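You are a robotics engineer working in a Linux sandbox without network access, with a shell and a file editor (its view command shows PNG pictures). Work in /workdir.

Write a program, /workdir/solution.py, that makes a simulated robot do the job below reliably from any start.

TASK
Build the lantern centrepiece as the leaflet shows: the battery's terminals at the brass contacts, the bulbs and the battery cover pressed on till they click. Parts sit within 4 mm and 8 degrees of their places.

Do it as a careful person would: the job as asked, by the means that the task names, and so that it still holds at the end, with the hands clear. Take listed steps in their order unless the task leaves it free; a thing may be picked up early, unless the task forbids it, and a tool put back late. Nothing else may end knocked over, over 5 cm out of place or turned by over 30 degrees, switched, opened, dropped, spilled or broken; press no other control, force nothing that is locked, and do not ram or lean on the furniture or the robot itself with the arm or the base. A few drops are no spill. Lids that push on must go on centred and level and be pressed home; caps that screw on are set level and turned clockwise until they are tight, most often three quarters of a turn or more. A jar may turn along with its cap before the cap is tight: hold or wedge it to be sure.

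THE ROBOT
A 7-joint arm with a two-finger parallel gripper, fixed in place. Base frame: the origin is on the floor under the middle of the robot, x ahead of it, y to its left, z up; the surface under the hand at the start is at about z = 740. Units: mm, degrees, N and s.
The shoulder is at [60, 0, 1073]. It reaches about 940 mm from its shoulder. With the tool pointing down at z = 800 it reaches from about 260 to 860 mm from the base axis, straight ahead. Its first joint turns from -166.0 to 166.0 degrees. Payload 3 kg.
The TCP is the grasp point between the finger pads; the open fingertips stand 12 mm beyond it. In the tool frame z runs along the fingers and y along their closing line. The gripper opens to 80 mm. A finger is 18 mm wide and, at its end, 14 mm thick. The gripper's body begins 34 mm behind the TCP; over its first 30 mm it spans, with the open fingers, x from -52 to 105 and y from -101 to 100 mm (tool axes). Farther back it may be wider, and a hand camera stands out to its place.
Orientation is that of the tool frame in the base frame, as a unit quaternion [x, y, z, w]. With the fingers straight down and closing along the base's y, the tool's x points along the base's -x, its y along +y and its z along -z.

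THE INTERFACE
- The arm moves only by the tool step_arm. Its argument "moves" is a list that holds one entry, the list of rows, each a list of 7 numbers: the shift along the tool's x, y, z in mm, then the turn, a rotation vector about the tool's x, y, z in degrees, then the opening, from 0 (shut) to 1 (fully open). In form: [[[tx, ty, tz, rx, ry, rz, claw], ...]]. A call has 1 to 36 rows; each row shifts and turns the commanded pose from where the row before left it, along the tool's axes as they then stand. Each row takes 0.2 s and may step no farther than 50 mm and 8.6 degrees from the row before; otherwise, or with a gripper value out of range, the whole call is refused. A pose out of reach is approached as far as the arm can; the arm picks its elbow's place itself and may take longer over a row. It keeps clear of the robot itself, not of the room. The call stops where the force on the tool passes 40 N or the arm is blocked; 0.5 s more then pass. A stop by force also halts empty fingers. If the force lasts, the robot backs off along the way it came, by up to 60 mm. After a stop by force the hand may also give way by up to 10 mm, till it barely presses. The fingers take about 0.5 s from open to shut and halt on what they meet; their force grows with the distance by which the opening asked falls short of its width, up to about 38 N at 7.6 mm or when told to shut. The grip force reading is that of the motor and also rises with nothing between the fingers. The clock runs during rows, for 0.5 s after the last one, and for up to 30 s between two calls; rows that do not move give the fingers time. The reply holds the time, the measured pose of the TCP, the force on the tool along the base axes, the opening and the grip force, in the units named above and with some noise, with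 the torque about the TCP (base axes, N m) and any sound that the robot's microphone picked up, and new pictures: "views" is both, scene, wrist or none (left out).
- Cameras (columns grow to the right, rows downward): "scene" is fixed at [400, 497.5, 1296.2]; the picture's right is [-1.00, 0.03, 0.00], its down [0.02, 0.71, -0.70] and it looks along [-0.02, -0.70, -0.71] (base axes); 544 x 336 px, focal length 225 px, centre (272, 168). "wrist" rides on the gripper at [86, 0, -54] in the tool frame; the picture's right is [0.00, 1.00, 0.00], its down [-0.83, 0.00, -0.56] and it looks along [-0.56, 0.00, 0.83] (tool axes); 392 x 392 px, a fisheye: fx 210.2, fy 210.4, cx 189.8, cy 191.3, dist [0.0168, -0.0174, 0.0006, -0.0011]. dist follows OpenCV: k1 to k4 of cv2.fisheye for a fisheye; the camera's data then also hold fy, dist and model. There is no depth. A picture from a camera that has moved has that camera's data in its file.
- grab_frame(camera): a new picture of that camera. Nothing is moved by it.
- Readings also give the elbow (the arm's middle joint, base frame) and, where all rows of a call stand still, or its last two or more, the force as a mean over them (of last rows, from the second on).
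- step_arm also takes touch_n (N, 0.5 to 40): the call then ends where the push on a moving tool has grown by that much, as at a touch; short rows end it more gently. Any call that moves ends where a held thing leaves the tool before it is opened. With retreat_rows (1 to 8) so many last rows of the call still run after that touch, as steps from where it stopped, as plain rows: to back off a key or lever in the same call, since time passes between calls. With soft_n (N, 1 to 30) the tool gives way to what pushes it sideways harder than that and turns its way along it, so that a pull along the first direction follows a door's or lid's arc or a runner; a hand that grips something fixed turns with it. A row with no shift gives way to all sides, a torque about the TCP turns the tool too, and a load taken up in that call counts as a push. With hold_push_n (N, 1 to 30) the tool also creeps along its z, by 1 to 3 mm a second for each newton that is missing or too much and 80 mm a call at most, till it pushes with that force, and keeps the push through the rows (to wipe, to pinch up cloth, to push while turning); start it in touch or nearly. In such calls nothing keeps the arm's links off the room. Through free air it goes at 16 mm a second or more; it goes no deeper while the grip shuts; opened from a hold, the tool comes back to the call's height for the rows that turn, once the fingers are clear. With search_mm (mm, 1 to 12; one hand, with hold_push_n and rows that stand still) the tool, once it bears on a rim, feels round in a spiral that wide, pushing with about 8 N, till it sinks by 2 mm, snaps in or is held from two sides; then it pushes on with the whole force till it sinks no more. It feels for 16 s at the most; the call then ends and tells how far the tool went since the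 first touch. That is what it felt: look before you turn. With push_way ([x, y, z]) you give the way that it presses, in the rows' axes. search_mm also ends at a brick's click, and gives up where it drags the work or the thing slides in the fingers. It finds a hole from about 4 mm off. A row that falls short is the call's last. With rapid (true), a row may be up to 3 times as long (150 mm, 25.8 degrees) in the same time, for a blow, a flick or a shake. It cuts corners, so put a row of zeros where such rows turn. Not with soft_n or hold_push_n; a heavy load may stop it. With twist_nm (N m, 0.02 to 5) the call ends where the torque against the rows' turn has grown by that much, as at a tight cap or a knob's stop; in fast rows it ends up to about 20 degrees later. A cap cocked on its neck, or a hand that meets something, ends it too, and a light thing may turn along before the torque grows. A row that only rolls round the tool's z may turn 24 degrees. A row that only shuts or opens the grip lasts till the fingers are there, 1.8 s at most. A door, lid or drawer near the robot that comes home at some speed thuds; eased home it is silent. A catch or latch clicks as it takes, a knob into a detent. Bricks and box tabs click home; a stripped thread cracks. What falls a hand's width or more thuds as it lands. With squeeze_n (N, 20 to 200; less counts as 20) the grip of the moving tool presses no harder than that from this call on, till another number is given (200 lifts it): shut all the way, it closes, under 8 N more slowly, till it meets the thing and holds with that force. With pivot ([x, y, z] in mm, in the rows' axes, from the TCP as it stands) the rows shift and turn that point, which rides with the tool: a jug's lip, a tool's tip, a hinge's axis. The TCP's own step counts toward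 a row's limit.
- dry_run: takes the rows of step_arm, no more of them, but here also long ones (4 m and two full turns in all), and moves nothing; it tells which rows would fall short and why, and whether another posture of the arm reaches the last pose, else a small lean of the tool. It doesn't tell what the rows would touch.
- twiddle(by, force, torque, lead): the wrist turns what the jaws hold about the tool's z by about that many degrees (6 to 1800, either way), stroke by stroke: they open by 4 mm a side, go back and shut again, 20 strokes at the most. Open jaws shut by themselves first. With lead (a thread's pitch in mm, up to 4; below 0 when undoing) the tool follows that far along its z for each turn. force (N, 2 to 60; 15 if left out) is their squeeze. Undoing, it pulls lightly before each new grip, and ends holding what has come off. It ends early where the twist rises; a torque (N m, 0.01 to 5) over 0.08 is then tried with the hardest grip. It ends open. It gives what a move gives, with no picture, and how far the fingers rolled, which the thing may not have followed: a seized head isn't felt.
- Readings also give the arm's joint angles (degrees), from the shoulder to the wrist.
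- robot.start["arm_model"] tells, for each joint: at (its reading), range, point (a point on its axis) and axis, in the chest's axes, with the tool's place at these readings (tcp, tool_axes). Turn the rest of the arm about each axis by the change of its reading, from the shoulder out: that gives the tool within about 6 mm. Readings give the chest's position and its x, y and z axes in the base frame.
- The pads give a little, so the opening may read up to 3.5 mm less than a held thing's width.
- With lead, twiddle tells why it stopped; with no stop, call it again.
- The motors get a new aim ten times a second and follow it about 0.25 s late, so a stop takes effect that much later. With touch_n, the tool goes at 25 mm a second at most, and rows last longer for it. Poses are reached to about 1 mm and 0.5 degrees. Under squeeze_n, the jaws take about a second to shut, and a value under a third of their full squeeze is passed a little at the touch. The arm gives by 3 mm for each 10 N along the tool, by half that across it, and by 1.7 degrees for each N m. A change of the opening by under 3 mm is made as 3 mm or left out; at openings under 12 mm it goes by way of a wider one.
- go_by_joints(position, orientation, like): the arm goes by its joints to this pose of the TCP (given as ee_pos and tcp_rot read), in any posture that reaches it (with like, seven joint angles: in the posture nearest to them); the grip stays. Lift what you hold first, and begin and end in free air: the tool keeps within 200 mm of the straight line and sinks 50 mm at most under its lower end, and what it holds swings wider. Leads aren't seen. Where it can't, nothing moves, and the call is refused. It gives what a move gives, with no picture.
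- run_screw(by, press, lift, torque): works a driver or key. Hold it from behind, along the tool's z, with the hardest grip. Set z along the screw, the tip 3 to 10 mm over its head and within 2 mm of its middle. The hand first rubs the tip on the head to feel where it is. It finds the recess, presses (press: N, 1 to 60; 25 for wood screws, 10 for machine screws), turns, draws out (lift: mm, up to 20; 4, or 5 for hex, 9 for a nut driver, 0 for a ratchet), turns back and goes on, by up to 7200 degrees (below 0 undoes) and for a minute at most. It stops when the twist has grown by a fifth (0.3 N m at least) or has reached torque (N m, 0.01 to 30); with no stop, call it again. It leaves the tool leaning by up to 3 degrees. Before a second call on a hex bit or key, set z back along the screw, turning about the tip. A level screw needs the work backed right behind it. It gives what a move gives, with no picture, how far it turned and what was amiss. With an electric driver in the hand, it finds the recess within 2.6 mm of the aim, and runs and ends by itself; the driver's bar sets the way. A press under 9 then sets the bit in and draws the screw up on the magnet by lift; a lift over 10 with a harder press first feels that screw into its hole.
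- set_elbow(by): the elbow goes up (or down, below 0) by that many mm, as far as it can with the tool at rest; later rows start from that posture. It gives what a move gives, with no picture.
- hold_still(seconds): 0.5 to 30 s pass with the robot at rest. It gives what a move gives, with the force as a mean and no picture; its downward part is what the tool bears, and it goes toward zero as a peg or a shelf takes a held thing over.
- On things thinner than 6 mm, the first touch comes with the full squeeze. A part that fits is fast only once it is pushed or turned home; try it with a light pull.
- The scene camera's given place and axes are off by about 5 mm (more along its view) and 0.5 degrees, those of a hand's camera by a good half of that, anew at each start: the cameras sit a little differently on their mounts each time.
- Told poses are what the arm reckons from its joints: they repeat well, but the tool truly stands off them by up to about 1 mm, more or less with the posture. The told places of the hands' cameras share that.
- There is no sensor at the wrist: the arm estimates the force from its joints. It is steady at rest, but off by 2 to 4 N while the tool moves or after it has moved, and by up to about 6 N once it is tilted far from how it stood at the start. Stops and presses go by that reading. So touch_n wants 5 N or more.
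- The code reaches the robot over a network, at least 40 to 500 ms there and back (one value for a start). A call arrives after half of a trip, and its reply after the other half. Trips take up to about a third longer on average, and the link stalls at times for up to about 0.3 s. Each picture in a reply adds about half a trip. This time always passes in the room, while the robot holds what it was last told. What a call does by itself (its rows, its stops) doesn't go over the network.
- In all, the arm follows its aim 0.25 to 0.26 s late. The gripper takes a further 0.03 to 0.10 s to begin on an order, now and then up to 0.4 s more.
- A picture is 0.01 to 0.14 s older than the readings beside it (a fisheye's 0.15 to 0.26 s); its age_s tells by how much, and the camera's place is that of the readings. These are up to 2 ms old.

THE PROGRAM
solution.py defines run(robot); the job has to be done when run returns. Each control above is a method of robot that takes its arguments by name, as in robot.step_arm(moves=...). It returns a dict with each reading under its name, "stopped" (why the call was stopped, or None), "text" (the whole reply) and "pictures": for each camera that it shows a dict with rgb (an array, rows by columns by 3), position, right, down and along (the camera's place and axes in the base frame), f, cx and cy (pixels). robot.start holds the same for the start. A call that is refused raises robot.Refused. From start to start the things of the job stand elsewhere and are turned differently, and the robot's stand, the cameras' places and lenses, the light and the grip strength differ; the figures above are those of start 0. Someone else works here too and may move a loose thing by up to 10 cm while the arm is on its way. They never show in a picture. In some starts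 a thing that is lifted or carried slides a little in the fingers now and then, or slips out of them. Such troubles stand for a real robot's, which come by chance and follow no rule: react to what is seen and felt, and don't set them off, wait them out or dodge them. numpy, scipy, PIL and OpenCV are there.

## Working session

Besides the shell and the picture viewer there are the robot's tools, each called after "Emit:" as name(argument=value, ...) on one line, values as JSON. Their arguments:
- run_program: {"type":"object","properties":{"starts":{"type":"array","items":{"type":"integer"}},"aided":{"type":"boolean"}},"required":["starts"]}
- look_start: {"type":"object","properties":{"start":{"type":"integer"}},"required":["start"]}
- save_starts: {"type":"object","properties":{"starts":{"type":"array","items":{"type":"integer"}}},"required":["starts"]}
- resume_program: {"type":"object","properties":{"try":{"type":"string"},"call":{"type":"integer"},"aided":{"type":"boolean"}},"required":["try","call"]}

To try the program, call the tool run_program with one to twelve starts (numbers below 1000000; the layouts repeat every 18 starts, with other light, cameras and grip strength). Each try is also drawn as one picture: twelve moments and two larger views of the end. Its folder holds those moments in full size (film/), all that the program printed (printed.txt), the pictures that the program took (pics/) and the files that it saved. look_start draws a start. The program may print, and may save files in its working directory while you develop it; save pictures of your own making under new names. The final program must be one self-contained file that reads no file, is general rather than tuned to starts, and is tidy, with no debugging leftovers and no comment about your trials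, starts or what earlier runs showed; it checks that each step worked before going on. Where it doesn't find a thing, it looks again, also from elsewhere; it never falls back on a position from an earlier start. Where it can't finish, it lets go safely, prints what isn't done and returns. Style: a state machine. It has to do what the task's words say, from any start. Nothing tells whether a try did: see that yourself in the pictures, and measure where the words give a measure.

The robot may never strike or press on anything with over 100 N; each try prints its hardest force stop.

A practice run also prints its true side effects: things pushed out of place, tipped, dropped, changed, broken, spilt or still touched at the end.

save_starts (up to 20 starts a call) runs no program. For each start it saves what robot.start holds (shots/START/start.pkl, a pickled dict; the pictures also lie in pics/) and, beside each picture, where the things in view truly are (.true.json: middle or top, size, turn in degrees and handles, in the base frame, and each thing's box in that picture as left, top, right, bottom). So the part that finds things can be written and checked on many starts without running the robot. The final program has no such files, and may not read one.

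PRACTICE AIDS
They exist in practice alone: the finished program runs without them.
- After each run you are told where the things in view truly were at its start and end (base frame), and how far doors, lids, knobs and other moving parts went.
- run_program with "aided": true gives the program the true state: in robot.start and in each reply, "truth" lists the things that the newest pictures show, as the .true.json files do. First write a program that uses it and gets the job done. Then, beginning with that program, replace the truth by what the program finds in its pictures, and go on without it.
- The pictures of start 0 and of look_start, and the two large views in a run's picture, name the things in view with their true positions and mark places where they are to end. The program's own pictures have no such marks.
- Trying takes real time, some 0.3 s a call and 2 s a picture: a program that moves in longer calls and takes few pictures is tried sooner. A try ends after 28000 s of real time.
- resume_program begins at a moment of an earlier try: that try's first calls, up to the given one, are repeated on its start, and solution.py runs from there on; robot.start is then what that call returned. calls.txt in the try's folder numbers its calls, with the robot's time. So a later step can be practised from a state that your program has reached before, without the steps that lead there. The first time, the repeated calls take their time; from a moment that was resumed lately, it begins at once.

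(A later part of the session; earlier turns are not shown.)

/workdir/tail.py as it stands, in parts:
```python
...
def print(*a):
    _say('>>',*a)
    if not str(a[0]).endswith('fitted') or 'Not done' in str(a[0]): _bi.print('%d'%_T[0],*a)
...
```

View /workdir/v/a.png

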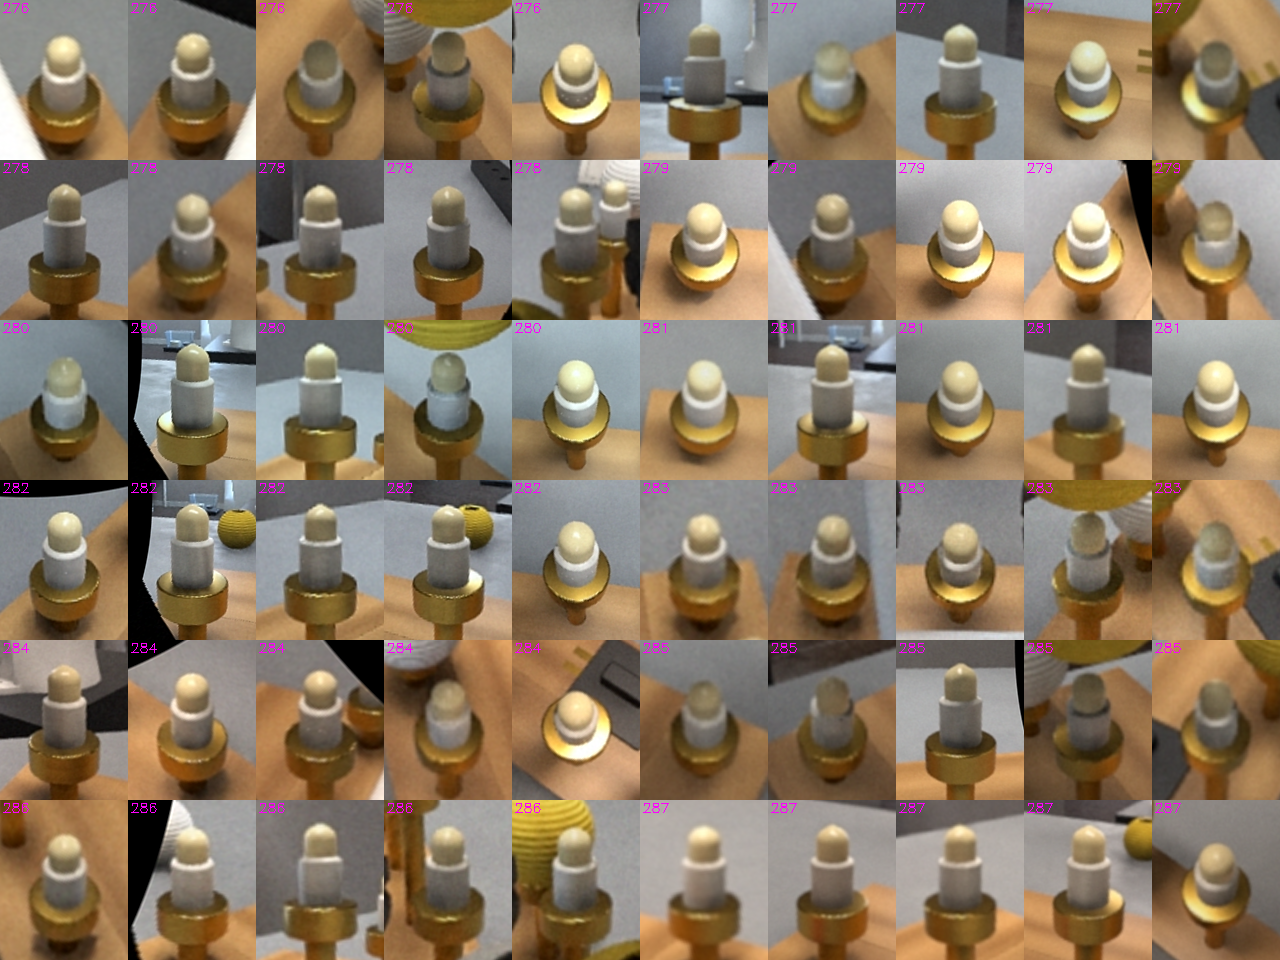

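```bash
cd /workdir && grep -n -i -B3 -A12 "click" src/g_job.py | head -260
```

```text
43-                if state is State.GIVE_UP:
44-                    break
45-                state = State.RECOVER if self.troubles < 25 else State.GIVE_UP
46:        undone = [f"{slot.kind} not fitted" if not slot.part else f"no click from a {slot.kind}"
47:                  for slot in self.bench.slots if not slot.part or slot.needs_click and not slot.clicked]
48-        print("Not done: " + ", ".join(undone) if undone else "The centrepiece is built.")
49-
50-    # ---- moving
51-
52-    def check_hold(self):
53-        held = self.bench.held
54-        if held and self.arm.gap < self.held_width - max(4, 0.15 * self.held_width):
55-            self.bench.held = None
56-            raise Trouble(f"the {held.kind} is no longer between the fingers")
57-
58-    def feel(self, goal, pace, **options):
59-        """A straight move that may end at a touch; tells whether it went all the way."""
--
93-            self.slide(goal.tool, 30)
94-
95-    def push(self, limit):
96:        """Pushes straight down until there is a click or the force is reached, then takes the load off."""
97:        clicks = self.arm.clicks
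98-        for _ in range(16):
99:            if self.arm.clicks > clicks or self.arm.force[2] > limit:
100-                break
101-            self.arm.sink(1.2)
102-            if self.arm.stopped:
103-                break
104-        for _ in range(4):
105-            if self.arm.force[2] > 5:
106-                self.arm.sink(-0.28 * (self.arm.force[2] - 2))
107-        self.check_hold()
108-
109-    def let_go(self):
110-        self.bench.held = None
111-        self.arm.jaws(self.plan.grip.opening)
--
265-        """Looks closely for a part that has fallen into its place, or on, into or against the foot."""
266-        bench = self.bench
267-        slot = self.slot = bench.next_slot()
268:        may_stay = not slot.adopted and (slot.clicked or slot.kind != "cover")
269-        if may_stay and slot.kind in bench.missing_parts():
270-            close = [bench.overview(view) for view in self.views_around(bench.seat(slot)[:3, 3])]
271-            if len(close) > 1 and bench.lies_in(slot, close):
272-                print(f"the {slot.kind} lies in its place")
273-                slot.part, slot.adopted, slot.presses = Thing(slot.kind, bench.seat(slot)), True, 0
274-                return State.CHECK
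275-        overviews = [bench.overview(view) for view in self.views]
276-        for kind in bench.missing_parts():
277-            for spot in islice(stray_spots(kind, overviews, bench.things()), 3):
278-                close = [bench.overview(view) for view in self.views_around(spot)]
279-                stray = find_stray(kind, spot, close, bench.things(), bench.blocks())
280-                if stray:
--
344-        self.as_grasped = shift(along[0], 0, along[2]) @ inv(grip.pose)
345-        self.held_width = min(self.arm.gap, grip.width + 1)
346-        self.bench.held = Thing(part.kind, self.as_grasped)
347:        self.slot.clicked = self.slot.adopted = False
348-        self.misses = 0
349-        self.doubted.clear()
350-        self.rise(15, 8)
351-        self.rise(GATE - 15)
352-        self.measure_hold(self.look())
353-        if self.arm.gap < self.held_width - 0.7 and part.kind not in LANTERNS and not self.plan.rough:
354-            print(f"the {part.kind} is working loose")
355-            self.set_down(goal)
356-            self.suspect_spot = part.centre
357-            return State.SEARCH
358-        return State.PUT_ASIDE if self.plan.aside else State.CARRY
359-
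--
385-        return target @ turn(z=spin if self.slot.round else 180 * round(spin / 180)) @ inv(held.pose)
386-
387-    def insert(self):
388:        """Lowers the part into its slot, feeling around if it meets a rim, and presses it till it clicks."""
389-        slot = self.slot
390-        if self.slid_over(self.aim()):
391-            self.rise(33)
392-            return State.CARRY
393-        if not self.bench.follow_foot(self.views[-1:]) and self.bench.foot not in self.doubted:
394-            self.rise(33)
395-            return self.doubt(self.bench.foot)
396-        goal = self.aim()
397-        stop = self.planner.release_height(goal)
398-        sideways = turn(z=heading(goal[:3, 1]))[:2, :2]
399-        for offset in [(0, 0), (0, 1.5), (0, -1.5), (1.3, 0), (-1.3, 0), (0, 3), (0, -3),
400-                       *product((1.5, -1.5), (1.8, -1.8))]:
--
423-
424-    def try_to_seat(self, goal, stop):
425-        """Goes straight down toward the goal, to `stop` mm over it at most; tells whether the part is in."""
426:        slot, clicks = self.slot, self.arm.clicks
427-        for height in (5, 2.5, 1.5):
428-            self.feel(shift(z=slot.entry + height) @ goal, 4)
429-        for _ in range(2):
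430-            self.feel(shift(z=stop or -4) @ goal, 1.5, touch_n=12 if slot.kind in HEAD_TOP else 7)
431-            short = self.arm.pose[2, 3] - goal[2, 3] - stop
432:            if slot.needs_click or not 2.5 < short < slot.entry - stop - 3:
433-                break
434:        if slot.needs_click and short < 5 and self.arm.clicks == clicks:
435-            self.push(28)
436:        slot.clicked, slot.presses = slot.needs_click and self.arm.clicks > clicks, 0
437:        if slot.clicked or slot.kind == "cover":
438:            return slot.clicked
439:        return short < max(0.4 * (slot.entry - stop), 5 * slot.needs_click)
440-
441-    def check(self):
442-        """Looks whether the part sits right down in its slot."""
443-        bench, slot = self.bench, self.slot
444-        view = self.look()
445-        self.rise(45)
446-        bench.follow_foot([view])
447-        proud = bench.standing_proud(slot, [view])
448-        if proud is None:
449-            proud = bench.standing_proud(slot, self.views_around(bench.seat(slot)[:3, 3]))
450-        if proud is None:
451-            part, slot.part = slot.part, None
452-            return self.doubt(part)
453:        if (not slot.clicked if slot.needs_click else proud > 3.5) and slot.presses < 3:
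454-            return State.PRESS
455-        print(f"{slot.kind} fitted")
456-        return State.CHOOSE
457-
458-    def press(self):
459-        """Presses the part home with the closed fingertips."""
460:        slot, clicks = self.slot, self.arm.clicks
461-        print(f"pressing the {slot.kind} home")
462-        slot.presses += 1
463-        self.stance = self.planner.pressing_stance(slot)
464-        if not self.stance:
465-            return State.CHOOSE
466-        self.arm.jaws(0)
467-        self.travel(self.stance, 60)
468-        self.slide(shift(z=14) @ self.stance.tool)
469-        self.feel(shift(z=-4) @ self.stance.tool, 1.5, touch_n=7)
470:        if self.arm.clicks == clicks:
471:            self.push(24 + 4 * slot.presses if slot.needs_click else 10)
472:        slot.clicked |= self.arm.clicks > clicks
473-        self.rise(30, 10)
474-        self.arm.jaws(60)
475-        return State.CHECK
476-
477-    def put_aside(self):
478-        """Sets the held part down on a free spot, from where it can be taken better."""
479-        bench, tilt = self.bench, self.plan.grip.set_down
480-        self.plan.aside = True
481-        if tilt is None:
482-            self.stance = self.planner.parking_stance(self.slot, self.held_width)
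483-        else:
484-            self.stance = self.planner.tipping_stance(tilt, self.held_width)
```

```bash
cd /workdir && ls runs/047_start280/film && python - <<'E'
import cv2,glob,numpy as np
im=cv2.imread('runs/047_start280/film.png'); print(im.shape)
for f in sorted(glob.glob('runs/047_start280/film/*')): print(f, cv2.imread(f).shape if f.endswith('png') or f.endswith('jpg') else '')
E
python lint.py; wc solution.py; grep -n "open(\|pickle\|truth\|imwrite\|np.save\|np.load" solution.py
```

```text
00_0s.png
01_38s.png
02_61s.png
03_131s.png
04_182s.png
05_250s.png
06_310s.png
07_427s.png
08_584s.png
09_758s.png
10_847s.png
11_969s.png
(1000, 1280, 3)
runs/047_start280/film/00_0s.png (400, 640, 3)
runs/047_start280/film/01_38s.png (400, 640, 3)
runs/047_start280/film/02_61s.png (400, 640, 3)
runs/047_start280/film/03_131s.png (400, 640, 3)
runs/047_start280/film/04_182s.png (400, 640, 3)
runs/047_start280/film/05_250s.png (400, 640, 3)
runs/047_start280/film/06_310s.png (400, 640, 3)
runs/047_start280/film/07_427s.png (400, 640, 3)
runs/047_start280/film/08_584s.png (400, 640, 3)
runs/047_start280/film/09_758s.png (400, 640, 3)
runs/047_start280/film/10_847s.png (400, 640, 3)
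runs/047_start280/film/11_969s.png (400, 640, 3)
2206 lines
  2206  12269 104823 solution.py
```

View /workdir/runs/047_start280/film.png

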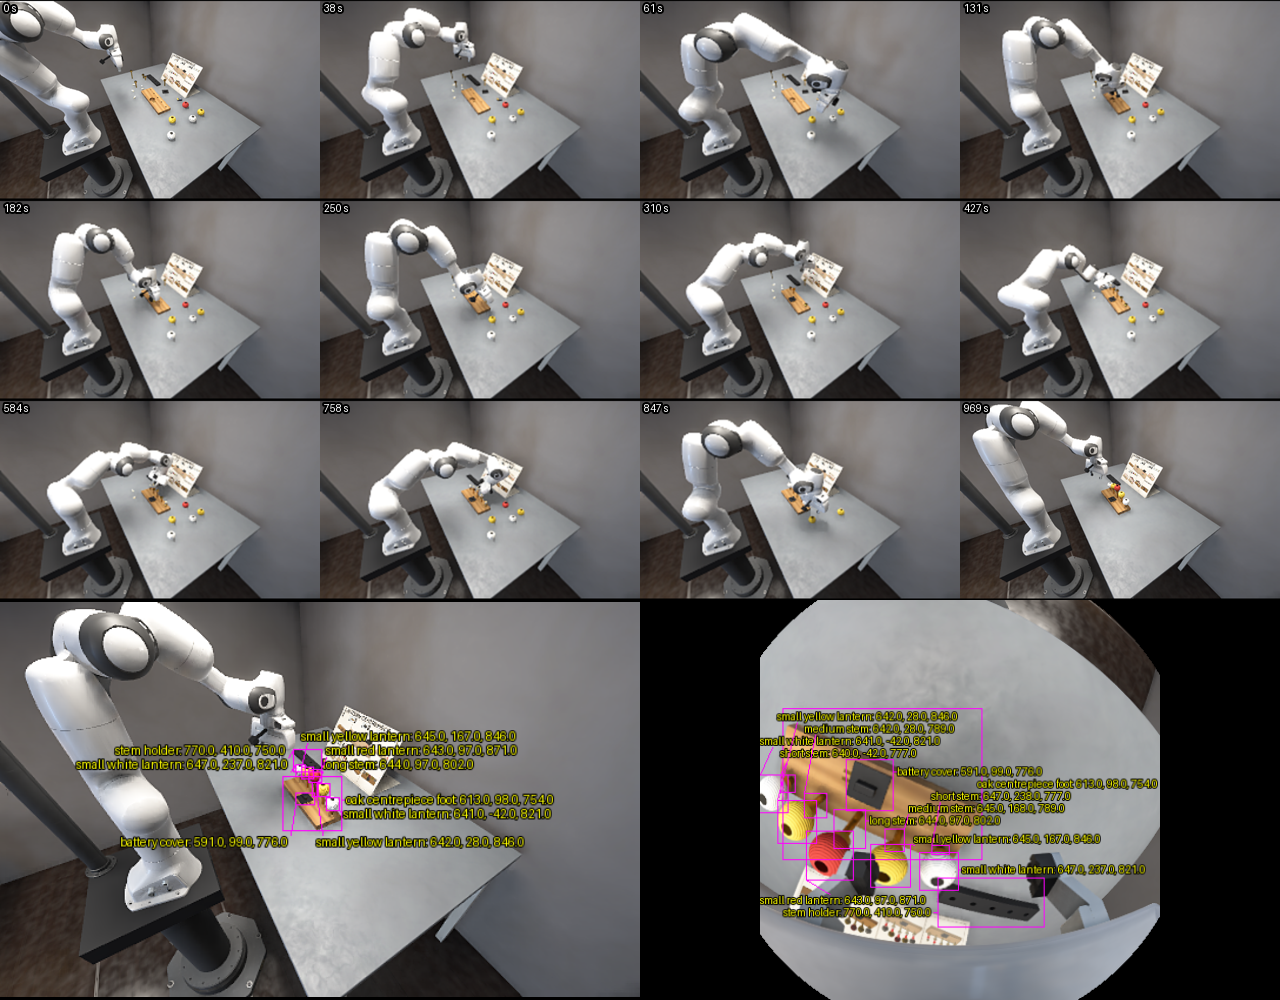

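```bash
cd /workdir && for s in $(seq 276 287); do echo "== $s: $(grep -v ' fitted$' runs/047_start$s/printed.txt | tr '\n' ';')"; cmp -s runs/047_start$s/solution.py solution.py || echo DIFFERENT; done
```

```text
== 276: the cover is not where it was seen;The centrepiece is built.;
== 277: bulb put aside;bulb put aside;bulb put aside;bulb put aside;The centrepiece is built.;
== 278: the bulb is not where it was seen;The centrepiece is built.;
== 279: the short stem has slid in the fingers;the long stem has slid in the fingers;the bulb is not where it was seen;The centrepiece is built.;
== 280: pressing the bulb home;bulb put aside;the bulb is not where it was seen;bulb put aside;The centrepiece is built.;
== 281: grasp: the fingers did not close on the cover;medium stem put aside;the medium stem has slid in the fingers;pressing the bulb home;bulb put aside;bulb put aside;The centrepiece is built.;
== 282: bulb put aside;The centrepiece is built.;
== 283: battery put aside;long stem put aside;bulb put aside;The centrepiece is built.;
== 284: pressing the battery home;bulb put aside;the red lantern is not where it was seen;the yellow lantern has slid in the fingers;The centrepiece is built.;
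== 285: carry: the battery is no longer between the fingers;bulb put aside;The centrepiece is built.;
== 286: bulb put aside;bulb put aside;The centrepiece is built.;
== 287: the battery is not where it was seen;pressing the battery home;bulb put aside;nudging the bulb free;bulb put aside;The centrepiece is built.;
```

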